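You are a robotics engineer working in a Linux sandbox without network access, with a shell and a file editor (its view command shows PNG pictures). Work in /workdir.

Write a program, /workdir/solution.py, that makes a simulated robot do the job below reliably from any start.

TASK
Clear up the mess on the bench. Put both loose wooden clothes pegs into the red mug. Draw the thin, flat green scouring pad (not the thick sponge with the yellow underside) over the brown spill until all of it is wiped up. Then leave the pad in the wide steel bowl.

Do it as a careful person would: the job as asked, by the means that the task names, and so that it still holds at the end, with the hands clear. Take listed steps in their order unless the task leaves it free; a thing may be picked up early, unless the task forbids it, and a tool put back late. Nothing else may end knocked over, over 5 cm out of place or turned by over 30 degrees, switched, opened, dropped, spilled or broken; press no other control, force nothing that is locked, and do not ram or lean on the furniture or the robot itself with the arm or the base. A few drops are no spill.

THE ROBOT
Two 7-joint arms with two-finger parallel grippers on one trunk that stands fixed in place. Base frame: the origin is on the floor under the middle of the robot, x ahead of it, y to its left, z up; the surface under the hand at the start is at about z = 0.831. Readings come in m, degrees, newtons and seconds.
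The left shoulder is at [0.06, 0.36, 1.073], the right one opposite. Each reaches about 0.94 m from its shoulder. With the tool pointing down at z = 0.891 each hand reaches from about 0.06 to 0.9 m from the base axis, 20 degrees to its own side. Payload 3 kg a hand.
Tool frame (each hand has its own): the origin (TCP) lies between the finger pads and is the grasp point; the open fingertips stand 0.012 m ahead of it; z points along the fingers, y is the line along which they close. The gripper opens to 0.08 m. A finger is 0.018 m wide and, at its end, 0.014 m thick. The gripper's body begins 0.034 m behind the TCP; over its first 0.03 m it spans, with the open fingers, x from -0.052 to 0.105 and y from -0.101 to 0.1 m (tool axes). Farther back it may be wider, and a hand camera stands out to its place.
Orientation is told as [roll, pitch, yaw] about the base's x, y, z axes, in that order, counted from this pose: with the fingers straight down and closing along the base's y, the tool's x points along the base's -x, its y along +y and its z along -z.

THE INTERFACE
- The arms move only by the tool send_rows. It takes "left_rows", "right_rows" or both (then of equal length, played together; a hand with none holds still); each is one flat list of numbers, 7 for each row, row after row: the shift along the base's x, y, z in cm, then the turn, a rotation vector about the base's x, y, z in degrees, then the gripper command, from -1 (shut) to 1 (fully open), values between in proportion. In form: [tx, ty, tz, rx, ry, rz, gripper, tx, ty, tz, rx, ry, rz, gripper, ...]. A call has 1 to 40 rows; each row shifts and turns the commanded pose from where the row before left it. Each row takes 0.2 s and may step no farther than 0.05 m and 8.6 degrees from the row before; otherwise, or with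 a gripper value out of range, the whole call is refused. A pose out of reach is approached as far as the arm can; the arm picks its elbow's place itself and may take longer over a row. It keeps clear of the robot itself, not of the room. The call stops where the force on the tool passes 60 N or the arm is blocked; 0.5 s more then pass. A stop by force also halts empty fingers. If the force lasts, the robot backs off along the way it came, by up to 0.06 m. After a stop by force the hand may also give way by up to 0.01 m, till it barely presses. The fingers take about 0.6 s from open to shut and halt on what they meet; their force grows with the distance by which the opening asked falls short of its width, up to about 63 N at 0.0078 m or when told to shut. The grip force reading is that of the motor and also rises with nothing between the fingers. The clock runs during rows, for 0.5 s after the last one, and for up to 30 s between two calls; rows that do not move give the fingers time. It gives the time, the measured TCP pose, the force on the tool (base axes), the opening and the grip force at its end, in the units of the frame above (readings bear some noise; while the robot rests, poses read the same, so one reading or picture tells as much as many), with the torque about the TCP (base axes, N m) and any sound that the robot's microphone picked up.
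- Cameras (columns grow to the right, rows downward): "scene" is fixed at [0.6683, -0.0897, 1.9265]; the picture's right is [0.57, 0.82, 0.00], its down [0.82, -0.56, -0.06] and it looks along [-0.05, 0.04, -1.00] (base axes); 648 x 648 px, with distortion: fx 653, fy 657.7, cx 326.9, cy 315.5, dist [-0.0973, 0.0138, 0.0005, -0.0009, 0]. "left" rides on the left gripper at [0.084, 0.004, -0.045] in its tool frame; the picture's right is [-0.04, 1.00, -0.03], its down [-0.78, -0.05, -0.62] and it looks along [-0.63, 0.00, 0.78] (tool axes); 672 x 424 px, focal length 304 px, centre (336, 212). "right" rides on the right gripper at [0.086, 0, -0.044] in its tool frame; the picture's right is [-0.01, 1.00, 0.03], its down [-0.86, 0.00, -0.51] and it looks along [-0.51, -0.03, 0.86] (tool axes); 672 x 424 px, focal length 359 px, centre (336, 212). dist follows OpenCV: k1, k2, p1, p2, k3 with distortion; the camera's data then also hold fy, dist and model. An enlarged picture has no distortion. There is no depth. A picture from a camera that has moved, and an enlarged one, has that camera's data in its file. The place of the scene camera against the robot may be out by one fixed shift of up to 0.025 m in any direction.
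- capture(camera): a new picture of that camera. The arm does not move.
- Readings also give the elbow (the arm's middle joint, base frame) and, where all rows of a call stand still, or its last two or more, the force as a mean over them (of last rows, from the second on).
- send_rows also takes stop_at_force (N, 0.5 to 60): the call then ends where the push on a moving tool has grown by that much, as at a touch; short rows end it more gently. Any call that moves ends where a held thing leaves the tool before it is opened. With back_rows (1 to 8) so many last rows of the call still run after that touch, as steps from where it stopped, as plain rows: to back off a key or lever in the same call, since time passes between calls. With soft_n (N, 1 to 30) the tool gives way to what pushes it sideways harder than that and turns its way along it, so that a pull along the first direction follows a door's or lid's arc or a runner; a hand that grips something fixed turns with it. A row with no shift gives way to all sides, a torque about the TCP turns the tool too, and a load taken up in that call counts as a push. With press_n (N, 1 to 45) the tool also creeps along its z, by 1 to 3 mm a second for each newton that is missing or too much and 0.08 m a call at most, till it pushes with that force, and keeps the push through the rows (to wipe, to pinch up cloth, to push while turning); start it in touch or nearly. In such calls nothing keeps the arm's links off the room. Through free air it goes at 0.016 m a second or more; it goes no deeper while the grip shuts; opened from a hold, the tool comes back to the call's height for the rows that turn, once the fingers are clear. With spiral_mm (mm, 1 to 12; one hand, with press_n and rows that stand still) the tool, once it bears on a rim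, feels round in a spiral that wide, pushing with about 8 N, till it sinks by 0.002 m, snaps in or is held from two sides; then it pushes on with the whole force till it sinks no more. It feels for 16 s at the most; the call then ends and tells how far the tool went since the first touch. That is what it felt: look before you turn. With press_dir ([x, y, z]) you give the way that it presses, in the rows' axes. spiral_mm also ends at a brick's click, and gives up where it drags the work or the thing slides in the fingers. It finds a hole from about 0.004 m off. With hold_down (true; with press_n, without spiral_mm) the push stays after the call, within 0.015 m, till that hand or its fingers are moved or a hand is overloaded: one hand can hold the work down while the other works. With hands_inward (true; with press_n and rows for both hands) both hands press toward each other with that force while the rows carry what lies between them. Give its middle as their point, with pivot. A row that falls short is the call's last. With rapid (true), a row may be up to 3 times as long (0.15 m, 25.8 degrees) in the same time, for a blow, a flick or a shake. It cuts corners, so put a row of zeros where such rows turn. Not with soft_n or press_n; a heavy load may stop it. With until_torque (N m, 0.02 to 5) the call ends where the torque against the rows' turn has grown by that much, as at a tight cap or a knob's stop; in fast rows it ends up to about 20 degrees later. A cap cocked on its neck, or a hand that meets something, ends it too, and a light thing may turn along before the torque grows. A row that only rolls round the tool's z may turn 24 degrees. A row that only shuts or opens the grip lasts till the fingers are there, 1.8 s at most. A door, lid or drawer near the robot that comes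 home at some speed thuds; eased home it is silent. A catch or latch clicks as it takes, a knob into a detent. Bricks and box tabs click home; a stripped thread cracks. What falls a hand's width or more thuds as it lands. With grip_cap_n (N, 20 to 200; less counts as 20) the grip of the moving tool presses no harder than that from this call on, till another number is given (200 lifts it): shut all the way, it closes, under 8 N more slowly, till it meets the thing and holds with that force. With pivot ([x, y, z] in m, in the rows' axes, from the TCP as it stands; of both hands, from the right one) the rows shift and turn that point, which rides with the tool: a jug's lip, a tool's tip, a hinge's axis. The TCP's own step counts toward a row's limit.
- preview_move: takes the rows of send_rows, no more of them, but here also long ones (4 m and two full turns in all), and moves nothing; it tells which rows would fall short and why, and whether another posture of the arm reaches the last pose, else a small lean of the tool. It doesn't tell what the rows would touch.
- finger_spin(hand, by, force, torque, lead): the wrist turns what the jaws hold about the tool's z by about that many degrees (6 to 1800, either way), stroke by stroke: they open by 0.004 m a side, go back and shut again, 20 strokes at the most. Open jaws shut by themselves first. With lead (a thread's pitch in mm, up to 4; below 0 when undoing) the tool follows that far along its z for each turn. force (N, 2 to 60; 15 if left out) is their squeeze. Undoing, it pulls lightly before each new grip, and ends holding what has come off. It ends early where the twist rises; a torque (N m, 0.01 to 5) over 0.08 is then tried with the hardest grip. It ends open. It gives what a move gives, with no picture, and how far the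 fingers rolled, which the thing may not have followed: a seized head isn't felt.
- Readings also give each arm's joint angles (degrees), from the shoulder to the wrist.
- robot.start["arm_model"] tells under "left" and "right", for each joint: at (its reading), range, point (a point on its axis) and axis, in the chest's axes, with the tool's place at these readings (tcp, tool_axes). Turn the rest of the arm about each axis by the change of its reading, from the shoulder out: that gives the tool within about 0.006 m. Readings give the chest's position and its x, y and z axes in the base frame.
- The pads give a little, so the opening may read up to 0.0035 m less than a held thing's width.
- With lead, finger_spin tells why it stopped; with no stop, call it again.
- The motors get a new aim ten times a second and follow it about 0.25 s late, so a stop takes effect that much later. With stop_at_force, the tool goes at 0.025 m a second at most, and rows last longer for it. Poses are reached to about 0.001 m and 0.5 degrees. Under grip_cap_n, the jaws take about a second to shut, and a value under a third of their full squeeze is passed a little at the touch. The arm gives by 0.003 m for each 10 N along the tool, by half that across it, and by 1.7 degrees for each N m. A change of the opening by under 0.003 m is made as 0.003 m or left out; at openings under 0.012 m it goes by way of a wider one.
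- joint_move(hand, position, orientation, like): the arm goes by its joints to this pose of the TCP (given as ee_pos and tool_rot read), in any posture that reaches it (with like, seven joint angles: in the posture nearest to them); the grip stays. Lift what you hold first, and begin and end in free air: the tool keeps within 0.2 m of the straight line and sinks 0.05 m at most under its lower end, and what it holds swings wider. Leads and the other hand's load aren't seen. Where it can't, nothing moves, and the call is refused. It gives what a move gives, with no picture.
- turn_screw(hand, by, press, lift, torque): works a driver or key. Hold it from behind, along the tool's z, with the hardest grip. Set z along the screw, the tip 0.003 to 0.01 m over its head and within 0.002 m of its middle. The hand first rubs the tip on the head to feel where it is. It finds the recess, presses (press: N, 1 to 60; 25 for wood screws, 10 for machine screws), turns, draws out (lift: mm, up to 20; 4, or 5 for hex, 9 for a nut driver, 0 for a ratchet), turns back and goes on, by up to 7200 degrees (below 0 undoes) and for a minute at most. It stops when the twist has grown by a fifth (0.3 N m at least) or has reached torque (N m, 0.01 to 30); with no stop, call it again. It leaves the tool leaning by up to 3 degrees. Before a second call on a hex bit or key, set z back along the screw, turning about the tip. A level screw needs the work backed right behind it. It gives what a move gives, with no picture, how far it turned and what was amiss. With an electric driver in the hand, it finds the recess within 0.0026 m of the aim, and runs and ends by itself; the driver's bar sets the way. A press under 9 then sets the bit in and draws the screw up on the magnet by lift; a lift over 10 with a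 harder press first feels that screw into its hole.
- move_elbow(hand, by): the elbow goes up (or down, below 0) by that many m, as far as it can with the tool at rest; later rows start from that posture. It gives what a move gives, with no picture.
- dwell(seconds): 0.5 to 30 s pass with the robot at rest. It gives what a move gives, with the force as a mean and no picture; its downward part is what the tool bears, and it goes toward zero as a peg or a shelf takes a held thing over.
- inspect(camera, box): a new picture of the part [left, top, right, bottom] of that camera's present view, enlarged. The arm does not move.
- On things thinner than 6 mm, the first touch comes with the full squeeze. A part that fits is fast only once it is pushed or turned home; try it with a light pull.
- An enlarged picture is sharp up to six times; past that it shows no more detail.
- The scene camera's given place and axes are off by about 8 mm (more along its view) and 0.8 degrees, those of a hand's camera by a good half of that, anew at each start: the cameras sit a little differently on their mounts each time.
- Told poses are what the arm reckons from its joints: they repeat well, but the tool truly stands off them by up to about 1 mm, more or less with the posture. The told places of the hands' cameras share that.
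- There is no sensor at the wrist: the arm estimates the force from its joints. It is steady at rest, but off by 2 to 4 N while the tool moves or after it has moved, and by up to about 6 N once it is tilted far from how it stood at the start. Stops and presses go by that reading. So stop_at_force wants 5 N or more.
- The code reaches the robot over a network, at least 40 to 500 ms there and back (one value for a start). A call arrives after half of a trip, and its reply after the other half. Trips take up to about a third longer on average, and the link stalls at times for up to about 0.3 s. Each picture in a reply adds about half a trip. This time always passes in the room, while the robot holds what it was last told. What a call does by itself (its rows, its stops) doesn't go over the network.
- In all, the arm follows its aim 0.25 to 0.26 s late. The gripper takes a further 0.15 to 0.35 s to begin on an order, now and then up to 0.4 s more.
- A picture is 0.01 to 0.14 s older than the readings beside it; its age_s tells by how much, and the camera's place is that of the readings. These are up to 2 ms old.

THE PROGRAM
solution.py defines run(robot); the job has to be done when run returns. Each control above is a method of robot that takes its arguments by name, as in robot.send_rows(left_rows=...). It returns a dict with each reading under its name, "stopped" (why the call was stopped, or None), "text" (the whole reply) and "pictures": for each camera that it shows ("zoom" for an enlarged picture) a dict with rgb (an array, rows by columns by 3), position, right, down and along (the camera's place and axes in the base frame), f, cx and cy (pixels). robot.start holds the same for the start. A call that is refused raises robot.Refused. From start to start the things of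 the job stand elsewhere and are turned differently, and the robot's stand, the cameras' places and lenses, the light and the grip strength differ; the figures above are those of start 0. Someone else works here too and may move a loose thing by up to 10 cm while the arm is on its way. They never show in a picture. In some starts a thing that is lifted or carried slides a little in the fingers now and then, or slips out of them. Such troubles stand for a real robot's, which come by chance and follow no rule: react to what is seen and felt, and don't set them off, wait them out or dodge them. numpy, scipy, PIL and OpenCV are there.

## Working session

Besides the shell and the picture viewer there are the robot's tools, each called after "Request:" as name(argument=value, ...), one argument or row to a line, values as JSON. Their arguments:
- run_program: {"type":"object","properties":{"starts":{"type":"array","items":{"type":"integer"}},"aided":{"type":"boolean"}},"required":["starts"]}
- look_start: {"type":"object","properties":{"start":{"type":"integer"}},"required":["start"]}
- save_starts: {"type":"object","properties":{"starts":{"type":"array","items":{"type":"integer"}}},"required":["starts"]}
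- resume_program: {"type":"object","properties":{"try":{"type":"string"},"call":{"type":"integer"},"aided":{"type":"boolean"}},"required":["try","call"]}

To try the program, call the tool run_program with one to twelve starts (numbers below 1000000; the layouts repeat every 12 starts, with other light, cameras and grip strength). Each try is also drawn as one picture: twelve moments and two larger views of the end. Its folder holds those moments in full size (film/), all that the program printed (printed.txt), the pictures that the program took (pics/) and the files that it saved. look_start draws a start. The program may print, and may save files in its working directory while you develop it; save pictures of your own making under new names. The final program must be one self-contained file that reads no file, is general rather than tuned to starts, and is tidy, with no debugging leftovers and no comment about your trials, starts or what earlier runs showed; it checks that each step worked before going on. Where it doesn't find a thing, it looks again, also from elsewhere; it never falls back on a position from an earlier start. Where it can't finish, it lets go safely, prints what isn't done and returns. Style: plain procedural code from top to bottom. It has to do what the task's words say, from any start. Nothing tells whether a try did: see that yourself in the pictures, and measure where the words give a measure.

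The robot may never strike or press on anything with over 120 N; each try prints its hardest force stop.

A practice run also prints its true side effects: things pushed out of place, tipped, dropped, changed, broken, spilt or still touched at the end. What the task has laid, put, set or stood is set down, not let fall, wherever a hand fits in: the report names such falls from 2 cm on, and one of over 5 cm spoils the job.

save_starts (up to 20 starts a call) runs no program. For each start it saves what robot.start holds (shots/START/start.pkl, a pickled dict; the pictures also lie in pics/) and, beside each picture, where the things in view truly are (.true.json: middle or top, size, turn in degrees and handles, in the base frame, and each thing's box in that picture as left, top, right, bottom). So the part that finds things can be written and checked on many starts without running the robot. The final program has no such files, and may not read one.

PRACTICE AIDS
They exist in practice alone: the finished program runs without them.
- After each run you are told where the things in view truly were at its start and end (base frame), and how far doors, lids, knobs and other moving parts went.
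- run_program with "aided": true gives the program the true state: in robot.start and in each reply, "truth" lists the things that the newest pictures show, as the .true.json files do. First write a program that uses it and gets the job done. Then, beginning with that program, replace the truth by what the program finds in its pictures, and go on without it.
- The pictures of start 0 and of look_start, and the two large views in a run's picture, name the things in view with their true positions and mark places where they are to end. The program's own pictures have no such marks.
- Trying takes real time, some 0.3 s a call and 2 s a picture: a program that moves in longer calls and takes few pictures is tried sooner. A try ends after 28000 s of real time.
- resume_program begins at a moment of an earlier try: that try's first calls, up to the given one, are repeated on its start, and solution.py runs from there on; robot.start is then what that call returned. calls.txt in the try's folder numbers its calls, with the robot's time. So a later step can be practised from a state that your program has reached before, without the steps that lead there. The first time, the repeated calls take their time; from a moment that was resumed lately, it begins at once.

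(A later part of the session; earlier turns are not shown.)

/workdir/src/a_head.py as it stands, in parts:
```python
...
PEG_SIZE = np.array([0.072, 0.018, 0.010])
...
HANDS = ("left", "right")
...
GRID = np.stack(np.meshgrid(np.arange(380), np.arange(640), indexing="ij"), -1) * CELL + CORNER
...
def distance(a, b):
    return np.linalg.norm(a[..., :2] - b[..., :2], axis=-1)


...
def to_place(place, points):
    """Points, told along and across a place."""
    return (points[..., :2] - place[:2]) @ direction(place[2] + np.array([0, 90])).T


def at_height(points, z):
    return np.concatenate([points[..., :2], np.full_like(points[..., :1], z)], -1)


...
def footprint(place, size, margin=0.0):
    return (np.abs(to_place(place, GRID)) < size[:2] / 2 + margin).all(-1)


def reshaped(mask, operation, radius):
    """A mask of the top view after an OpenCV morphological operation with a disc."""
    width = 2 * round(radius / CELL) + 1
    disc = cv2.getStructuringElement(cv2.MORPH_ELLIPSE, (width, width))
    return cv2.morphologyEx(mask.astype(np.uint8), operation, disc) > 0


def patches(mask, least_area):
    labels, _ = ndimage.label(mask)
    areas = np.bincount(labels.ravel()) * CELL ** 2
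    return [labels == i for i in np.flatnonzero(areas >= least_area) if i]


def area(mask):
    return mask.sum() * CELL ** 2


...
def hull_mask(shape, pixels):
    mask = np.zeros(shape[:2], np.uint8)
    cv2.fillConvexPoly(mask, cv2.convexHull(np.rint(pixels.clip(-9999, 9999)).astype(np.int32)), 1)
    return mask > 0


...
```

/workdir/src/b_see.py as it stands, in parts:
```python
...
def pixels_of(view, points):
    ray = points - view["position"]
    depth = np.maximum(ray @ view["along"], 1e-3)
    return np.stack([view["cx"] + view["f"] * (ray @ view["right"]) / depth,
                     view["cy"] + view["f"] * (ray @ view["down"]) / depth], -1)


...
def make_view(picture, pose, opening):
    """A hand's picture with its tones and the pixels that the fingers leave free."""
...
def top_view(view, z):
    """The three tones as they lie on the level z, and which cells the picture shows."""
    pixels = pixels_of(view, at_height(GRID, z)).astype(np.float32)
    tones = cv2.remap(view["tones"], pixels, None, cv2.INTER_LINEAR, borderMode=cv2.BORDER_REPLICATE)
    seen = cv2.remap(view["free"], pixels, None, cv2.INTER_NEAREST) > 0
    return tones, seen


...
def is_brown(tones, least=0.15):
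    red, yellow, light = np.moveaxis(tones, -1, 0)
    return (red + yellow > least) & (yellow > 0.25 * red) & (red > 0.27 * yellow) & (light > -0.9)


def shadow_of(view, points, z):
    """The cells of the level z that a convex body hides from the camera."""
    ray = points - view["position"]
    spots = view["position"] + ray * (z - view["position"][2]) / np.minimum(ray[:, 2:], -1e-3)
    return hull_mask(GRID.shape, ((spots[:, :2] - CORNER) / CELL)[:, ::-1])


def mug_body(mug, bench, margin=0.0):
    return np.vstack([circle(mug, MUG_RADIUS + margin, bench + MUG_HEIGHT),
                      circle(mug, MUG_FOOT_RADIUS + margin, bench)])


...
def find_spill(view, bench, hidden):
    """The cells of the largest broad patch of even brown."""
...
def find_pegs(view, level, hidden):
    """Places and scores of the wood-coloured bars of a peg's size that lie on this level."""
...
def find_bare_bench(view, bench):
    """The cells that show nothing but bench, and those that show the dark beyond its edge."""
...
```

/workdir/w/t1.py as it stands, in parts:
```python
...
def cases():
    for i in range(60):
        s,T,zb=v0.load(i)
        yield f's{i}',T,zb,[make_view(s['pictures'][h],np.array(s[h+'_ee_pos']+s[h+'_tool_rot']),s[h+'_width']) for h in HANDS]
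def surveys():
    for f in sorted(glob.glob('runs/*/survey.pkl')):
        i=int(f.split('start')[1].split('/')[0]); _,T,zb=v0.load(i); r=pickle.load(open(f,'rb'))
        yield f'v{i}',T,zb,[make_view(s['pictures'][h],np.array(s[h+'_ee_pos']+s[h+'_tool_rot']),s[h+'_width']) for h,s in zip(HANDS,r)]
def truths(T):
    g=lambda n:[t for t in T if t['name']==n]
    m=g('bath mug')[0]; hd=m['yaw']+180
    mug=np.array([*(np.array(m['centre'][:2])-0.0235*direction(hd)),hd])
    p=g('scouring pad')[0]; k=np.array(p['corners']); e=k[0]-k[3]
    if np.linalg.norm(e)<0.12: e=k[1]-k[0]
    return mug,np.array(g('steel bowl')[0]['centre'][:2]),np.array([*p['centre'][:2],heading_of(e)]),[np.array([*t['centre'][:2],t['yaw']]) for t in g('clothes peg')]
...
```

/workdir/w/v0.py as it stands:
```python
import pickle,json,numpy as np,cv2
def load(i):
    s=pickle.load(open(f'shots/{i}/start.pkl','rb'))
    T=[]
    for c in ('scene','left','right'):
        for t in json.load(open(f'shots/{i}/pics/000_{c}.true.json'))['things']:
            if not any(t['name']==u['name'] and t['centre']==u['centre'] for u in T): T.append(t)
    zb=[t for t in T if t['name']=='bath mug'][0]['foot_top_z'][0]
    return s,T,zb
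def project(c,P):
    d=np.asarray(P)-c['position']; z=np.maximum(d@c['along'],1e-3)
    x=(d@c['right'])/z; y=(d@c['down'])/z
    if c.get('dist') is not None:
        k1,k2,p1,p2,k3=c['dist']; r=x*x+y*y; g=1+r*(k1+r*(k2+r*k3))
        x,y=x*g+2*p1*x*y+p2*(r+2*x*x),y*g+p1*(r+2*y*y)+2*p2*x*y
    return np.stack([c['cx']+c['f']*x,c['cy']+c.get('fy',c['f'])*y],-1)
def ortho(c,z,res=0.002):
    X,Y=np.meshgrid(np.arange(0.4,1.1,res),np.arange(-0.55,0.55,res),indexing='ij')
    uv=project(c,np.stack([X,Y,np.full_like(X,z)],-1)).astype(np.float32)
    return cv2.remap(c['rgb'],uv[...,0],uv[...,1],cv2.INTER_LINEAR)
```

```bash
cd /workdir && cat w/lib0.py; cat w/e5.py; cat w/ids.py | head -30
```

```text
import numpy as np, cv2, pickle
from scipy.spatial.transform import Rotation as Rot
R0=np.diag([-1.,1.,-1.])
S={}
def rv(axis,deg):
    a=np.asarray(axis,float); return Rot.from_rotvec(a/np.linalg.norm(a)*np.radians(deg)).as_matrix()
def Rz(d): return rv([0,0,1],d)
def pose(h):
    r=S['r']; return np.array(r[h+'_ee_pos']), Rot.from_euler('xyz',r[h+'_tool_rot'],degrees=True).as_matrix()@R0
def log(h,tag=''):
    r=S['r']; print(tag,'t',r['t'],r[h+'_ee_pos'],r[h+'_tool_rot'],'F',r[h+'_contact_force'],'w',r[h+'_width'],'g',r[h+'_grip_force'],r[h+'_joint angles'],r['stopped'],list(r.get('pictures',{})))
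def rows(h,rs,tag='',**kw):
    for i in range(0,len(rs),40):
        S['r']=S['robot'].send_rows(**{h+'_rows':[float(x) for r in rs[i:i+40] for x in r]},**kw)
        log(h,tag)
        if S['r']['stopped']: break
    S['g'+h]=rs[-1][6]
    return S['r']
def go(h,p,R=None,g=None,step=0.04,tag='',**kw):
    p0,Ra=pose(h)
    if R is None: R=Ra
    if g is None: g=S['g'+h]
    d=np.asarray(p)-p0; w=Rot.from_matrix(R@Ra.T).as_rotvec(degrees=True)
    n=int(max(1,np.ceil(np.linalg.norm(d)/step),np.ceil(np.linalg.norm(w)/8)))
    return rows(h,[[*(d/n*100),*(w/n),g]]*n,tag,**kw)
def grip(h,g,n=1,**kw):
    return rows(h,[[0]*6+[g]]*n,'grip',**kw)
def init(robot):
    S['robot']=robot; S['r']=robot.start
    for h in('left','right'): S['g'+h]=1 if robot.start[h+'_width']>0.07 else -1
def truth(name,r=None):
    return [t for t in (r or S['r'])['truth'] if t['name']==name]
def proj(c,p):
    d=np.asarray(p)-c['position']; z=d@c['along']
    return np.array([c['cx']+c['f']*(d@c['right'])/z,c['cy']+c['f']*(d@c['down'])/z])
def zoom(cam,p,half):
    c=S['robot'].capture(camera=cam)['pictures'][cam]
    u,v=proj(c,p); H,W=c['rgb'].shape[:2]
    try: return S['robot'].inspect(camera=cam,box=[int(max(0,u-half)),int(max(0,v-half)),int(min(W,u+half)),int(min(H,v+half))])
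    except Exception as e: print('zoom',e)
import io,contextlib
def padtruth():
    for cam in('left','right','scene'):
        t=truth('scouring pad',S['robot'].capture(camera=cam))
        if t: return t[0]
def padpose():
    pad=padtruth()
    c=np.array(pad['centre']); k=np.array(pad['corners'])
    e=k[0]-k[3]
    if np.linalg.norm(e)<0.12: e=k[1]-k[0]
    yaw=(np.degrees(np.arctan2(e[1],e[0]))+90)%180-90
    return c,yaw
def show(tag,zb):
    t=truth('scouring pad',S['robot'].capture(camera='right')) or [padtruth()]
    t=t[0]; p=pose('right')[0]
    print('PAD',tag,'tcp',round((p[2]-zb)*1e3),'c',np.round((np.array(t['centre'])-[p[0],p[1],zb])*1e3),'corn',np.round((np.array(t['corners'])[:,2]-zb)*1e3),'top',round((t['top_z']-zb)*1e3),'w',S['r']['right_width'],S['r']['right_grip_force'])
    return t
def run(robot):
    with open('log.txt','w') as f, contextlib.redirect_stdout(f): run2(robot)
def run2(robot):
    init(robot)
    zb=truth('bath mug',robot.start)[0]['foot_top_z'][0]; bowl=truth('steel bowl',robot.start)[0]['centre']
    v={25:'A',26:'A',27:'A',37:'B',38:'B',39:'B',49:'C',50:'C',51:'C',22:'D',36:'D',14:'D'}[start_id(robot)]
    go('left',[0.43,0.3,zb+0.46],R0); go('right',[0.43,-0.3,zb+0.46],R0)
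    pickle.dump([robot.capture(camera=c) for c in('left','right','scene')],open('survey.pkl','wb'))
    h='right'
    for k in range(3):
        dyaw,off,roll,press,g0={'A':(90,0,0,20,1),'B':(90,0,0,15,1),'C':(90,0,0,20,0.6),'D':(90,0.055,-3,12,1)}[v]
        c,yaw=padpose()
        R=Rz(yaw+dyaw)@rv([1,0,0],roll)@R0
        c=c+off*Rz(yaw+dyaw)[:,1]
        print('=====',v,k)
        go(h,[c[0],c[1],zb+0.13],R,g=g0)
        go(h,[c[0],c[1],zb+0.028],R)
        go(h,[c[0],c[1],zb],R,step=0.003,stop_at_force=6,tag='touch')
        grip(h,g0,n=3,press_n=press)
        grip(h,-1,n=4,press_n=press)
        go(h,[c[0],c[1],zb+(0.11 if k<2 else 0.22)],R,step=0.03,tag='lift')
        show('lifted',zb)
        fl=zb
        if k==2:
            c=np.array(bowl)+off*0.4*Rz(yaw+dyaw)[:,1]; fl=zb+0.005
            go(h,[c[0],c[1],zb+0.22],R)
        go(h,[c[0],c[1],fl+0.058],R,step=0.03)
        show('down',zb)
        if v=='A': grip(h,1)
        else: rows(h,[[0,0,-0.3*(i>1),0,0,0,g] for i,g in enumerate(np.linspace(-0.7,1,8))],'open')
        show('open',zb)
        go(h,[c[0],c[1],zb+0.14],R)
        t=show('up',zb)
        if k==2:
            robot.dwell(seconds=2); show('later',zb)
        if t['centre'][2]>zb+0.06: return
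IDS={(0.5812, 0.191): 0, (0.5028, 0.2169): 1, (0.5354, 0.2005): 2, (0.6482, 0.2487): 3, (0.5572, 0.2542): 4, (0.557, 0.2715): 5, (0.5452, 0.2713): 6, (0.5118, 0.2326): 7, (0.4931, 0.1845): 8, (0.5988, 0.2837): 9, (0.5881, 0.2634): 10, (0.5296, 0.2571): 11, (0.5227, 0.2134): 12, (0.6024, 0.2092): 13, (0.6323, 0.194): 14, (0.4618, 0.1493): 15, (0.579, 0.2853): 16, (0.5804, 0.165): 17, (0.5486, 0.2105): 18, (0.6029, 0.2779): 19, (0.4986, 0.1936): 20, (0.6177, 0.2747): 21, (0.6493, 0.2464): 22, (0.4807, 0.3338): 23, (0.4861, 0.1809): 24, (0.615, 0.233): 25, (0.6575, 0.2341): 26, (0.5906, 0.2243): 27, (0.6211, 0.2402): 28, (0.5463, 0.1847): 29, (0.6046, 0.2746): 30, (0.5878, 0.1757): 31, (0.5853, 0.3263): 32, (0.5731, 0.227): 33, (0.5007, 0.2068): 34, (0.4772, 0.3382): 35, (0.5885, 0.1573): 36, (0.5789, 0.2285): 37, (0.6103, 0.2491): 38, (0.4681, 0.1281): 39, (0.4739, 0.2002): 40, (0.5132, 0.2356): 41, (0.5957, 0.28): 42, (0.5609, 0.2261): 43, (0.4952, 0.2163): 44, (0.4877, 0.2085): 45, (0.5342, 0.2294): 46, (0.4508, 0.2769): 47, (0.6049, 0.2317): 48, (0.5503, 0.1693): 49, (0.5265, 0.2186): 50, (0.5251, 0.2099): 51, (0.4882, 0.2182): 52, (0.5942, 0.2007): 53, (0.4811, 0.2189): 54, (0.5674, 0.2175): 55, (0.5329, 0.2589): 56, (0.5981, 0.2888): 57, (0.4564, 0.2813): 58, (0.4797, 0.2136): 59}
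def start_id(robot):
    p=robot.start["left_ee_pos"]
    return IDS[min(IDS,key=lambda k:abs(k[0]-p[0])+abs(k[1]-p[1]))]
```

```bash
cd /workdir && python - <<'E'
s=open('w/t1.py').read()
s=s.replace("""[make_view(s['pictures'][h],np.array(s[h+'_ee_pos']+s[h+'_tool_rot']),s[h+'_width']) for h,s in zip(HANDS,r)]""","""[make_view(s['pictures'][h],np.array([0.43,0.3 if h=='left' else -0.3,zb+0.46,0,0,0]),0.08) for h,s in zip(HANDS,r)]""")
open('w/t1.py','w').write(s)
E
nproc; free -g; python w/t1.py v
```

```text
2
               total        used        free      shared  buff/cache   available
Mem:               3           0           3           0           0           3
Swap:              0           0           0
v1 left FALSE peg [  0.375   0.101 -89.052] 0.8
v1 left FALSE peg [ 0.373  0.172 87.782] 0.84
v1 left FALSE peg [ 0.374  0.454 79.172] 0.85
v1 left FALSE peg [ 0.414  0.438 28.349] 0.77
v1 left FALSE peg [  0.487   0.54  -84.39 ] 0.82
v1 left FALSE peg [0.431 0.554 2.798] 0.98
v1 left FALSE peg [ 4.3100e-01  6.0000e-03 -8.5406e+01] 0.87
v1 left FALSE peg [ 0.461  0.427 53.215] 0.79
v1 left FALSE peg [ 0.458  0.383 62.372] 0.8
v1 left FALSE peg [ 0.889  0.606 82.801] 0.79
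v1 right FALSE peg [ 0.37  -0.391 84.354] 0.87
v1 right FALSE peg [ 0.395 -0.368 89.859] 0.77
v1 right FALSE peg [  0.379  -0.311 -31.023] 0.8
v1 right FALSE peg [ 0.429  0.166 24.074] 0.91
v1 right FALSE peg [ 0.378  0.091 64.103] 0.82
v1 right FALSE peg [  0.431  -0.432 -89.689] 0.96
v1 right FALSE peg [ 4.4800e-01 -4.7000e-02  8.4092e+01] 0.74
v1 right FALSE peg [ 4.7200e-01 -4.0000e-03  8.1786e+01] 0.92
v1 right FALSE peg [ 0.838  0.167 -5.822] 0.98
v1 right FALSE peg [ 0.856 -0.624  4.73 ] 0.84
v10 left FALSE peg [0.404 0.576 1.373] 0.87
v10 left FALSE peg [ 0.434  0.449 73.205] 0.96
v10 left FALSE peg [  0.442   0.259 -65.076] 0.9
v10 left FALSE peg [ 4.4300e-01  4.7000e-02 -8.4299e+01] 0.83
v10 left FALSE peg [  0.442   0.131 -86.722] 0.91
v10 left FALSE peg [  0.923  -0.285 -31.583] 0.89
v10 left FALSE peg [1.1150e+00 5.5000e-02 8.9376e+01] 0.74
v10 right FALSE peg [ 4.3200e-01 -5.1000e-02  8.0571e+01] 0.89
v10 right FALSE peg [4.5400e-01 2.4000e-02 8.3531e+01] 0.81
v10 right FALSE peg [  0.447  -0.396 -80.861] 0.83
v10 right FALSE peg [ 0.719 -0.626 -2.332] 0.97
v10 right FALSE peg [0.809 0.235 2.2  ] 0.91
v10 right FALSE peg [  0.826  -0.626 -14.152] 0.75
v10 right FALSE peg [  0.873  -0.618 -18.575] 0.87
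v10 right FALSE peg [ 0.935 -0.569 -5.873] 0.64
v10 right FALSE peg [  0.906  -0.541 -14.134] 0.8
v10 right FALSE peg [ 1.087 -0.596  1.087] 0.81
v13 left FALSE peg [  0.575   0.616 -33.952] 0.76
v13 left FALSE peg [ 0.442  0.623 -5.941] 0.76
v13 left FALSE peg [  0.445   0.259 -73.63 ] 0.86
v13 left FALSE peg [  0.898  -0.351 -52.436] 0.94
v13 left FALSE peg [  0.922  -0.406 -66.011] 0.62
v13 right FALSE peg [ 0.387  0.171 81.086] 0.66
v13 right FALSE peg [ 4.4400e-01 -4.5000e-02  7.5268e+01] 0.89
v13 right FALSE peg [4.7100e-01 6.0000e-03 7.5472e+01] 0.89
v13 right FALSE peg [  0.877  -0.622 -17.021] 0.81
v13 right FALSE peg [  0.85   -0.632 -24.654] 0.75
v13 right FALSE peg [ 1.105  0.603 85.154] 0.67
v13 right FALSE peg [ 1.075  0.603 73.764] 0.73
v15 left FALSE peg [  0.475   0.2   -36.999] 0.8
v15 left FALSE peg [ 1.077  0.598 -2.813] 0.85
v15 left FALSE peg [ 0.99   0.6   -1.403] 0.84
v15 right FALSE peg [  0.441  -0.408 -87.908] 0.79
v15 right FALSE peg [ 0.462 -0.41  86.202] 0.73
v15 right FALSE peg [ 4.9000e-01 -1.0000e-02  8.3879e+01] 0.92
v15 right FALSE peg [ 0.463 -0.083 71.558] 0.86
v15 right FALSE peg [ 0.86   0.19  -4.657] 0.93
v15 right FALSE peg [  0.895  -0.604 -60.619] 0.71
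v15 right FALSE peg [  0.867  -0.606 -52.158] 0.96
v24 left FALSE peg [0.674 0.623 4.378] 0.84
v24 left FALSE peg [ 0.564  0.622 10.123] 0.71
v24 left FALSE peg [0.434 0.534 5.389] 0.85
v24 left FALSE peg [ 4.3200e-01  3.8000e-02 -8.5637e+01] 0.83
v24 left FALSE peg [  0.435   0.109 -85.968] 0.78
v24 left FALSE peg [  0.452   0.256 -50.544] 0.82
v24 left FALSE peg [  0.453   0.283 -44.087] 0.64
v24 left FALSE peg [ 0.435  0.4   75.295] 0.74
v24 left FALSE peg [ 4.3800e-01 -5.3000e-02 -8.4701e+01] 0.69
v24 left FALSE peg [1.077 0.566 2.644] 0.9
v24 left FALSE peg [ 0.961  0.567 -4.897] 0.86
v24 right FALSE peg [ 0.454  0.238 65.09 ] 0.75
v24 right FALSE peg [ 0.417  0.231 37.346] 0.96
v24 right FALSE peg [0.418 0.163 5.158] 1.0
v24 right FALSE peg [ 4.3900e-01 -2.9000e-02  7.7467e+01] 0.86
v24 right FALSE peg [4.6800e-01 2.5000e-02 7.6849e+01] 0.79
v24 right FALSE peg [ 0.887 -0.627 -8.781] 0.99
v24 right FALSE peg [ 1.051  0.565 10.45 ] 0.7
v24 right FALSE peg [  1.103   0.579 -80.276] 0.82
v24 right FALSE peg [ 1.1110e+00 -8.4000e-02  8.5508e+01] 1.0
v3 left FALSE peg [ 0.734  0.62  18.316] 0.82
v3 left FALSE peg [ 0.688  0.624 15.66 ] 0.8
v3 left FALSE peg [0.461 0.554 0.268] 0.9
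v3 left FALSE peg [ 0.506  0.533 50.036] 0.67
v3 left FALSE peg [ 4.3800e-01  2.5000e-02 -8.6459e+01] 0.77
v3 left FALSE peg [ 0.443  0.11  84.579] 0.74
v3 left FALSE peg [1.078 0.595 0.229] 0.97
v3 left FALSE peg [ 0.999  0.599 -0.284] 0.92
v3 right FALSE peg [ 0.427 -0.404 87.049] 0.85
v3 right FALSE peg [ 4.7600e-01 -3.2000e-02  7.0353e+01] 0.95
v3 right FALSE peg [ 0.448 -0.086 84.999] 0.97
v3 right FALSE peg [ 0.851 -0.593 -6.222] 0.66
v3 right FALSE peg [  0.873  -0.619 -12.923] 0.87
v14 left FALSE peg [ 0.41   0.561 15.238] 0.87
v14 left FALSE peg [  0.442   0.293 -77.542] 0.8
v14 left FALSE peg [  0.431   0.377 -85.683] 0.81
v14 left FALSE peg [  0.655   0.374 -77.724] 0.64
v14 left FALSE peg [  0.945  -0.262 -42.453] 0.97
v14 right FALSE peg [4.5600e-01 2.5000e-02 6.7502e+01] 0.89
v14 right FALSE peg [ 0.776 -0.627 -5.084] 0.85
v14 right FALSE peg [ 0.72  -0.629 -4.195] 0.84
v14 right FALSE peg [  0.859  -0.625 -12.224] 0.75
v14 right FALSE peg [  0.908  -0.62  -20.208] 0.84
v14 right FALSE peg [  0.968  -0.551 -25.053] 0.71
v14 right FALSE peg [  0.922  -0.554 -30.641] 0.82
v22 left FALSE peg [ 0.403  0.63  -0.465] 0.78
v22 left FALSE peg [  0.437   0.254 -68.966] 0.9
v22 left FALSE peg [ 0.435  0.438 74.603] 0.88
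v22 left FALSE peg [  0.902  -0.275 -45.397] 0.94
v22 left FALSE peg [  0.931  -0.338 -66.537] 0.97
v22 left FALSE peg [  1.08   -0.593 -21.442] 0.91
v22 left FALSE peg [  1.104   0.067 -56.505] 0.66
v22 right FALSE peg [ 0.432 -0.104 89.281] 0.81
v22 right FALSE peg [4.2700e-01 7.0000e-02 8.9232e+01] 0.69
v22 right FALSE peg [ 0.7   -0.625 -4.033] 1.0
v22 right FALSE peg [ 0.81   0.229 -1.355] 0.97
v22 right FALSE peg [  0.82   -0.626 -13.707] 0.79
v22 right FALSE peg [  0.893  -0.626 -11.572] 0.85
v22 right FALSE peg [  0.883  -0.557 -35.444] 0.67
v22 right FALSE peg [  0.917  -0.557 -40.097] 0.81
v25 left FALSE peg [ 0.43   0.545 -0.304] 0.82
v25 left FALSE peg [  0.483   0.534 -86.162] 0.76
v25 left FALSE peg [ 0.441  0.606 -3.135] 0.74
v25 left FALSE peg [  0.435   0.165 -89.268] 0.71
v25 left FALSE peg [ 0.461  0.43  53.228] 0.71
v25 left FALSE peg [  0.447   0.326 -74.049] 0.71
v25 left FALSE peg [  0.896  -0.356 -47.405] 0.93
v25 right FALSE peg [  0.422  -0.425 -89.062] 0.95
v25 right FALSE peg [ 4.490e-01 -3.500e-02  6.498e+01] 0.82
v25 right FALSE peg [4.4100e-01 2.5000e-02 8.8964e+01] 0.9
v25 right FALSE peg [ 0.826  0.16  -0.003] 0.74
v25 right FALSE peg [ 0.863 -0.627 -4.341] 0.75
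v25 right FALSE peg [ 0.841 -0.606  0.286] 0.92
v25 right FALSE peg [ 1.095e+00 -3.800e-02  7.059e+01] 0.91
v26 left FALSE peg [  0.373  -0.098 -83.813] 0.96
v26 left FALSE peg [ 3.7300e-01  2.8000e-02 -8.4361e+01] 0.78
v26 left FALSE peg [  0.437   0.55  -77.94 ] 0.85
v26 left FALSE peg [ 0.389  0.562 14.075] 0.8
v26 left FALSE peg [ 0.404  0.457 19.984] 0.84
v26 left FALSE peg [  0.429   0.292 -76.767] 0.89
v26 left FALSE peg [  0.417   0.365 -88.041] 0.65
v26 left FALSE peg [  0.96   -0.29  -47.227] 0.89
v26 left FALSE peg [  0.993  -0.35  -61.926] 0.65
v26 right FALSE peg [  0.464  -0.392 -66.73 ] 0.92
v26 right FALSE peg [ 0.391 -0.51  40.873] 0.7
v26 right FALSE peg [  0.368  -0.098 -62.907] 0.7
v26 right FALSE peg [0.397 0.069 9.43 ] 0.76
v26 right FALSE peg [4.7700e-01 4.6000e-02 8.0323e+01] 0.73
v26 right FALSE peg [ 0.79  -0.63   0.742] 0.9
v26 right FALSE peg [0.829 0.246 3.82 ] 0.95
v26 right FALSE peg [  0.871  -0.626 -13.113] 0.73
v26 right FALSE peg [ 1.003 -0.556 -9.201] 0.75
v26 right FALSE peg [  0.946  -0.553 -37.769] 0.73
v27 left FALSE peg [ 0.728  0.619 19.061] 0.82
v27 left FALSE peg [ 0.683  0.623 16.386] 0.81
v27 left FALSE peg [ 0.418  0.553 57.112] 0.8
v27 left FALSE peg [ 0.472  0.564 14.477] 0.77
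v27 left FALSE peg [ 0.459  0.434 78.643] 0.96
v27 left FALSE peg [  0.807   0.247 -25.153] 0.66
v27 left FALSE peg [ 0.832  0.623 21.579] 0.71
v27 left FALSE peg [0.876 0.605 0.655] 0.68
v27 left FALSE peg [  0.917  -0.343 -31.363] 0.93
v27 right FALSE peg [ 3.7100e-01 -2.4000e-02  8.1286e+01] 0.86
v27 right FALSE peg [ 0.377  0.074 58.563] 0.78
v27 right FALSE peg [4.8800e-01 1.0000e-02 8.7578e+01] 0.72
v27 right FALSE peg [ 4.9500e-01  8.4000e-02 -8.7974e+01] 0.78
v27 right FALSE peg [  0.868  -0.602 -15.053] 0.66
v27 right FALSE peg [  0.866  -0.626 -17.517] 1.0
v27 right FALSE peg [ 0.862  0.189 -8.765] 0.7
v36 left FALSE peg [0.428 0.623 6.067] 0.83
v36 left FALSE peg [0.436 0.537 7.588] 0.87
v36 left FALSE peg [ 0.479  0.522 70.312] 0.74
v36 left FALSE peg [ 0.46   0.419 56.229] 0.73
v36 left FALSE peg [ 0.458  0.376 56.965] 0.71
v36 left FALSE peg [1.079 0.571 0.979] 0.97
v36 left FALSE peg [ 1.015  0.576 13.236] 0.7
v36 right FALSE peg [0.422 0.162 9.895] 0.99
v36 right FALSE peg [4.4400e-01 5.6000e-02 7.7716e+01] 0.67
v36 right FALSE peg [4.7400e-01 4.6000e-02 7.8635e+01] 0.68
v36 right FALSE peg [  0.443  -0.438 -83.82 ] 0.82
v36 right FALSE peg [ 0.443 -0.157 71.421] 0.72
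v36 right FALSE peg [ 0.833  0.148 -0.932] 0.96
v36 right FALSE peg [  0.888  -0.626 -10.593] 0.95
v36 right FALSE peg [ 1.071  0.562 28.945] 0.87
v36 right FALSE peg [ 1.111  0.566 87.845] 0.79
v36 right FALSE peg [ 1.108 -0.087 84.045] 1.0
v37 left FALSE peg [  0.907  -0.381 -57.235] 0.9
v37 left FALSE peg [ 1.074  0.586 -2.022] 0.84
v37 left FALSE peg [ 0.99   0.587 -3.909] 1.0
v37 right FALSE peg [ 0.864 -0.626 -9.168] 0.86
v38 left spill [np.float64(82.44), np.float64(0.44387093643862163), np.float64(0.6157583697234348)]
v38 left FALSE peg [0.404 0.555 4.489] 0.93
v38 left FALSE peg [ 0.436  0.508 73.06 ] 0.69
v38 left FALSE peg [  0.44    0.272 -62.8  ] 0.9
v38 left FALSE peg [ 0.427  0.425 86.647] 0.88
v38 left FALSE peg [0.625 0.631 5.346] 0.99
v38 left FALSE peg [8.6500e-01 1.7000e-02 6.5258e+01] 0.66
v38 left FALSE peg [8.150e-01 2.900e-02 7.319e+01] 0.65
v38 left FALSE peg [  0.948  -0.277 -45.279] 0.92
v38 left FALSE peg [  0.982  -0.339 -61.985] 0.87
v38 right FALSE peg [  0.37   -0.475 -87.253] 1.0
v38 right FALSE peg [ 0.412  0.189 29.221] 0.93
v38 right FALSE peg [ 4.3600e-01 -2.1000e-02  8.5267e+01] 0.92
v38 right FALSE peg [4.7300e-01 4.0000e-02 7.0602e+01] 0.97
v38 right FALSE peg [ 0.78  -0.627  0.944] 0.94
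v38 right FALSE peg [  0.849  -0.473 -55.375] 0.67
v38 right FALSE peg [ 1.078 -0.608 13.103] 0.79
v38 right FALSE peg [ 0.994 -0.61   2.186] 0.77
v39 left FALSE peg [ 0.741  0.617 23.852] 0.77
v39 left FALSE peg [ 0.683  0.621 15.146] 0.78
v39 left FALSE peg [0.838 0.602 8.73 ] 0.75
v39 left FALSE peg [0.843 0.628 7.135] 0.82
v39 left FALSE peg [  0.918  -0.365 -72.551] 0.89
v39 left FALSE peg [ 1.093  0.579 -2.086] 0.76
v39 right FALSE peg [4.2900e-01 3.0000e-02 7.1873e+01] 0.8
v39 right FALSE peg [ 4.0000e-01  1.0000e-02 -8.7698e+01] 0.9
v39 right FALSE peg [ 0.852  0.187 -7.262] 0.91
v39 right FALSE peg [  0.862  -0.62  -27.365] 0.67
v39 right FALSE peg [  0.876  -0.604 -25.056] 1.0
v49 left FALSE peg [ 0.425  0.549 18.62 ] 0.75
v49 left FALSE peg [ 0.477  0.55  17.955] 0.77
v49 left FALSE peg [0.447 0.624 3.386] 0.89
v49 left FALSE peg [0.521 0.634 2.888] 0.7
v49 left FALSE peg [  0.448   0.263 -75.886] 0.92
v49 left FALSE peg [  0.478   0.232 -61.991] 0.8
v49 left FALSE peg [ 0.455  0.419 65.365] 0.68
v49 left FALSE peg [ 0.714  0.627 11.292] 0.91
v49 left FALSE peg [  0.897  -0.347 -47.545] 0.96
v49 left FALSE peg [ 1.078  0.567 -1.027] 0.82
v49 right FALSE peg [ 0.438  0.171 25.175] 0.88
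v49 right FALSE peg [ 0.446 -0.07  67.88 ] 0.77
v49 right FALSE peg [4.6900e-01 1.2000e-02 7.9528e+01] 0.76
v49 right FALSE peg [  0.87   -0.621 -18.187] 0.79
v49 right FALSE peg [  0.845  -0.632 -22.141] 0.83
v50 left FALSE peg [ 3.7100e-01 -1.1000e-02 -8.9025e+01] 0.81
v50 left FALSE peg [3.7100e-01 6.2000e-02 8.6796e+01] 0.88
v50 left FALSE peg [ 0.403  0.567 13.541] 0.85
v50 left FALSE peg [ 0.426  0.43  77.945] 0.89
v50 left FALSE peg [  0.429   0.344 -84.149] 0.9
v50 left FALSE peg [  0.948  -0.285 -55.525] 0.87
v50 left FALSE peg [  0.979  -0.347 -62.472] 0.82
v50 left FALSE peg [ 1.1140e+00  7.2000e-02 -8.9097e+01] 0.86
v50 right FALSE peg [ 4.3200e-01 -3.2000e-02  8.0889e+01] 0.88
v50 right FALSE peg [4.6800e-01 3.7000e-02 7.0677e+01] 0.97
v50 right FALSE peg [ 0.74  -0.626  4.789] 0.83
v50 right FALSE peg [ 0.825 -0.628 -4.214] 0.75
v50 right FALSE peg [ 0.827  0.244 -0.825] 0.94
v50 right FALSE peg [  0.94   -0.55  -36.482] 0.66
v50 right FALSE peg [  0.968  -0.54  -30.007] 0.74
v51 left FALSE peg [  0.448   0.217 -83.222] 0.85
v51 left FALSE peg [  0.482   0.187 -70.373] 0.83
v51 left FALSE peg [  0.465   0.418 -86.032] 0.89
v51 left FALSE peg [ 0.821  0.62  22.983] 0.7
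v51 left FALSE peg [ 0.863  0.617 25.583] 0.75
v51 left FALSE peg [  0.903  -0.34  -49.016] 1.0
v51 right FALSE peg [4.7100e-01 1.3000e-02 5.1975e+01] 0.86
v51 right FALSE peg [ 0.448 -0.102 77.745] 0.84
v51 right FALSE peg [ 0.768 -0.516 50.589] 0.98
v51 right FALSE peg [  0.853  -0.612 -37.329] 0.69
v51 right FALSE peg [  0.868  -0.596 -27.172] 0.98
time 0.9645008378558688
mug left 18 of 18 scores ok [0.7  0.71 0.73 0.77] bad [] err [-2.1 -0. ] [3.9 2.6]
mug right 4 of 18 scores ok [0.2  0.2  0.24 0.32] bad [0.15 0.15 0.17] err [ 3.4 -6.8] [6.1 3.4]
bowl left 0 of 18 scores ok None bad [0.44 0.44 0.45] err [nan nan] [nan nan]
bowl right 18 of 18 scores ok [0.78 0.8  0.82 0.86] bad [] err [-8.4 -4.1] [7.  2.9]
pad left 18 of 18 scores ok [0.93 0.94 0.97 0.98] bad [] err [ 0.7 -2.4] [3.9 5.2]
pad right 18 of 18 scores ok [0.93 0.95 0.98 0.98] bad [] err [ 0.8 -1.2] [5.4 3.2]
handle [-5. -2. -2. -2. -2. -2. -2. -2. -1. -1. -1.  0.  1.  1.  4.  4.  4.  4.]
peg 72
[[  1.     1.     1.     1.     1.  ]
 [ -8.11  -6.92   1.34   8.44  15.5 ]
 [-10.48  -6.72   0.68   7.29  11.03]
 [ -3.36  -1.78   0.07   1.74   2.33]]
spill 36
[[57.36 58.44 62.3  67.9  82.44]
 [ 0.44  0.82  0.84  0.86  0.86]
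 [-0.07 -0.07 -0.03  0.03  0.62]]/workdir/w/t1.py:46: RuntimeWarning: Mean of empty slice.
  print(k,'left' if L else 'right',ok.sum(),'of',len(B),'scores ok',np.percentile(B[ok,1],[0,10,50,100]).round(2) if ok.any() else None,'bad',np.sort(B[~ok,1])[-3:].round(2),'err',B[ok,2:].mean(0).round(1),B[ok,2:].std(0).round(1))
numpy/_core/_methods.py:136: RuntimeWarning: invalid value encountered in divide
  ret = um.true_divide(
numpy/_core/_methods.py:222: RuntimeWarning: Degrees of freedom <= 0 for slice
  ret = _var(a, axis=axis, dtype=dtype, out=out, ddof=ddof,
numpy/_core/_methods.py:180: RuntimeWarning: invalid value encountered in divide
  arrmean = um.true_divide(arrmean, div, out=arrmean,
numpy/_core/_methods.py:211: RuntimeWarning: invalid value encountered in divide
  ret = um.true_divide(
```

View /workdir/start0/pics/000_scene.png

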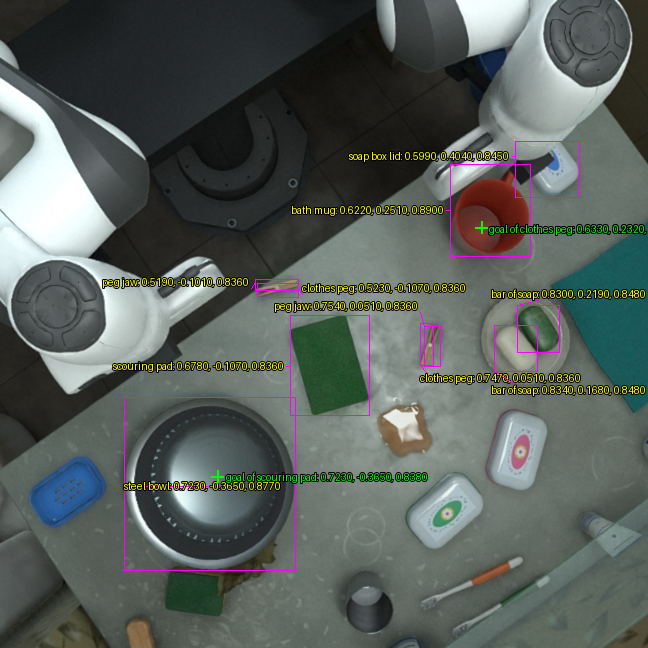

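```bash
cd /workdir && cat > w/t2.py <<'E'
import sys; sys.path.insert(0,'w')
from t1 import *
want=sys.argv[1:]
ims=[]
for name,T,zb,views in list(surveys()):
    if name not in want: continue
    for v in views:
        px=pixels_of(v,at_height(GRID,zb)).astype(np.float32)
        im=cv2.remap(v['rgb'],px,None,cv2.INTER_LINEAR)
        tones,seen=top_view(v,zb)
        m=np.zeros_like(im); m[find_bare_bench(v,zb)]=(120,120,120); m[is_brown(tones)&seen]=(255,160,0)
        ims.append(np.hstack([im,m])[::-1,::-1])
cv2.imwrite('w/a.png',np.vstack(ims)[...,::-1])
E
python w/t2.py v38 v24
```

```text
(no output)
```

View /workdir/w/a.png

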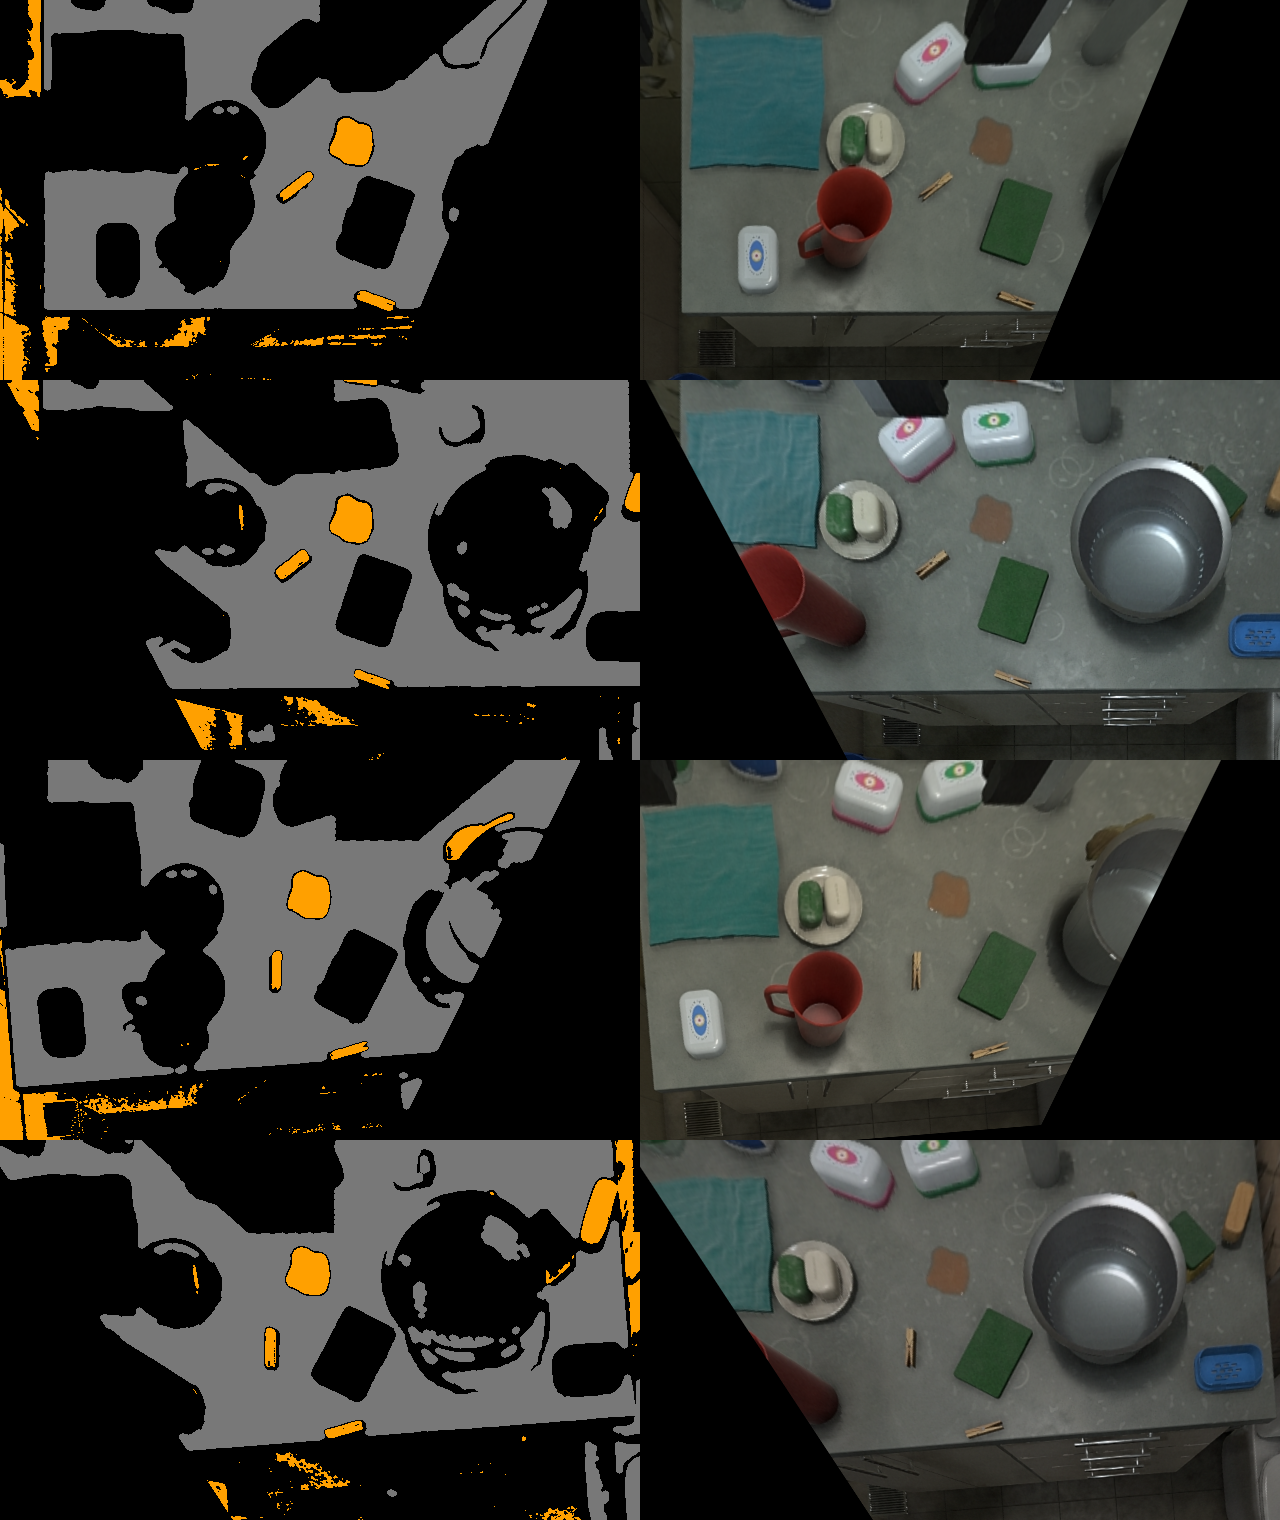

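```bash
cd /workdir && cat > w/t3.py <<'E'
import sys; sys.path.insert(0,'w')
from t1 import *
import itertools
rows=[]
for name,T,zb,views in itertools.chain(surveys(),cases()):
    mug,bowl,pad,pegs=truths(T)
    for h,v in zip(HANDS,views):
        bare=find_bare_bench(v,zb)
        big=np.zeros_like(bare)
        for p in patches(bare,0.01): big|=p
        top=reshaped(hull_mask(bare.shape,np.argwhere(big)[:,::-1]),cv2.MORPH_DILATE,0.02)
        hid=shadow_of(v,mug_body(mug,zb,0.006),zb)|~top
        sp=find_spill(v,zb,hid)
        tones,seen=top_view(v,zb+0.007)
        for p,s in find_pegs(v,zb,hid|reshaped(sp,cv2.MORPH_DILATE,0.004)):
            t=min(pegs,key=lambda t:distance(t,p)); ok=distance(t,p)<0.025
            own=footprint(p,PEG_SIZE,0.006)&is_brown(tones)
            ring=footprint(p,PEG_SIZE,0.03)&~footprint(p,PEG_SIZE,0.012)
            loc=to_place(p,GRID[footprint(p,PEG_SIZE,0.02)&is_brown(tones)&~hid])
            rows.append((name,h,ok,p,[s,*np.median(tones[own],0),bare[ring].mean(),tones[own][:,2].std(),area(own)*1e4,*np.ptp(loc,axis=0)*1e3,np.percentile(tones[own][:,2],85),seen[footprint(p,PEG_SIZE,0.004)].mean()]))
pickle.dump(rows,open('w/pegfeat.pkl','wb'))
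np.set_printoptions(suppress=True,linewidth=200)
names='score a b l bare stdl area len wid l85 seen'.split()
for ok in(True,False):
    A=np.array([r[4] for r in rows if r[2]==ok]); print(ok,len(A))
    for n,c in zip(names,A.T): print(' ',n,np.percentile(c,[0,1,5,50,95,99,100]).round(2))
E
python w/t3.py
```

```text
True 283
  score [0.62 0.77 0.96 1.   1.   1.   1.  ]
  a [0.13 0.14 0.15 0.18 0.21 0.23 0.23]
  b [0.11 0.12 0.15 0.2  0.25 0.26 0.28]
  l [-0.17 -0.14 -0.09  0.02  0.16  0.2   0.27]
  bare [0.35 0.39 0.48 0.87 1.   1.   1.  ]
  stdl [0.09 0.12 0.17 0.3  0.38 0.41 0.44]
  area [ 6.96  9.35 10.02 12.84 16.2  17.24 19.24]
  len [ 47.14  64.03  70.68  74.86  93.49  95.87 111.09]
  wid [14.16 14.66 15.51 20.35 39.89 56.62 57.55]
  l85 [-0.01  0.01  0.05  0.19  0.3   0.34  0.41]
  seen [0.73 0.77 0.88 1.   1.   1.   1.  ]
False 541
  score [0.6  0.62 0.65 0.85 1.   1.   1.  ]
  a [0.05 0.05 0.06 0.13 0.44 0.59 0.82]
  b [0.06 0.07 0.09 0.22 0.35 0.42 0.45]
  l [-0.89 -0.86 -0.83 -0.49  0.04  0.08  0.4 ]
  bare [0.   0.05 0.12 0.39 0.76 0.89 0.99]
  stdl [0.01 0.02 0.03 0.14 0.29 0.34 0.35]
  area [ 3.48  5.2   6.4  16.   22.72 23.54 24.52]
  len [ 40.32  44.14  67.32  98.47 111.84 111.94 111.98]
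  wid [ 6.52  8.13 12.57 38.   57.67 57.95 57.97]
  l85 [-0.87 -0.83 -0.79 -0.32  0.11  0.18  0.42]
  seen [0.66 0.77 0.85 1.   1.   1.   1.  ]
```

```bash
cd /workdir && cat > w/t4.py <<'E'
import pickle,numpy as np
np.set_printoptions(suppress=True,linewidth=200)
rows=pickle.load(open('w/pegfeat.pkl','rb'))
print('score a b l bare stdl area len wid l85 seen')
for name,h,ok,p,f in rows:
    s,a,b,l,bare,stdl,ar,ln,w,l85,seen=f
    passed=0.09<a<0.3 and a+b>0.21 and l85>-0.2 and bare>0.25 and stdl>0.07 and s>0.7
    if ok and (not passed or s<0.9 or stdl<0.14 or ln<66) or (not ok and passed and abs(p[1])<0.5 and p[0]<1.05): print(name,h,ok,p.round(2),np.round(f,2))
E
python w/t4.py
```

```text
score a b l bare stdl area len wid l85 seen
v13 right True [ 0.53 -0.12 26.5 ] [ 1.    0.15  0.14  0.19  0.74  0.11 10.96 72.46 15.27  0.28  1.  ]
v49 right True [ 0.53 -0.13 26.82] [ 1.    0.13  0.16  0.14  0.73  0.13 10.16 71.59 15.44  0.24  1.  ]
s0 left True [ 0.52 -0.1  79.16] [ 0.85  0.2   0.26 -0.06  0.53  0.23 11.72 63.15 37.24 -0.01  0.74]
s1 left True [ 0.54 -0.12 22.39] [ 0.89  0.23  0.23 -0.09  0.6   0.38 11.48 83.   57.55  0.12  0.84]
s4 right True [ 0.56  0.17 59.18] [ 0.79  0.18  0.28 -0.02  0.45  0.32 11.48 76.51 26.31  0.21  0.77]
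s5 left False [  0.84  -0.12 -87.48] [ 1.    0.18  0.23 -0.1   0.99  0.33 15.44 80.89 24.27  0.1   1.  ]
s11 left True [ 0.51  0.2  20.88] [ 0.62  0.17  0.16  0.01  0.39  0.19  6.96 57.58 24.85  0.1   0.73]
s15 left True [ 0.6   0.11 -8.98] [ 1.    0.15  0.12  0.05  1.    0.12 10.   73.4  15.18  0.15  1.  ]
s15 right True [0.62 0.1  3.18] [ 0.85  0.23  0.23  0.    0.65  0.3   9.32 66.45 42.04  0.13  0.86]
s18 left True [  0.56   0.1  -13.53] [ 0.98  0.18  0.15  0.06  0.68  0.14 10.84 82.85 17.46  0.17  0.89]
s20 left True [  0.68   0.1  -37.25] [ 1.    0.15  0.16  0.03  1.    0.14 13.8  76.81 18.79  0.18  1.  ]
s28 left True [ 0.56  0.17 71.63] [ 0.87  0.22  0.2  -0.07  0.54  0.18 10.88 65.76 36.71  0.01  0.78]
s30 left True [  0.57   0.1  -13.92] [ 0.71  0.17  0.17  0.09  0.61  0.24 10.64 68.39 18.35  0.21  0.77]
s37 left True [ 0.54 -0.13 28.16] [ 0.87  0.17  0.19 -0.04  0.65  0.33 11.8  69.64 38.21  0.13  0.82]
s39 left True [ 0.6   0.1  -8.86] [ 1.    0.17  0.11  0.07  1.    0.09 10.72 73.73 16.19  0.15  1.  ]
s49 left True [ 0.55 -0.11 28.17] [ 0.81  0.18  0.22 -0.02  0.63  0.32 10.88 64.22 34.68  0.13  0.79]
s52 right True [ 0.55  0.15 61.48] [ 0.81  0.21  0.25  0.    0.47  0.27 11.2  78.54 26.59  0.18  0.79]
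s54 left True [  0.55   0.11 -13.26] [ 1.    0.14  0.13  0.1   0.96  0.11  9.56 68.26 15.46  0.19  1.  ]
s54 right True [ 0.57  0.09 -6.56] [ 0.7   0.18  0.25 -0.09  0.6   0.27  7.96 47.14 41.43  0.05  0.76]
```

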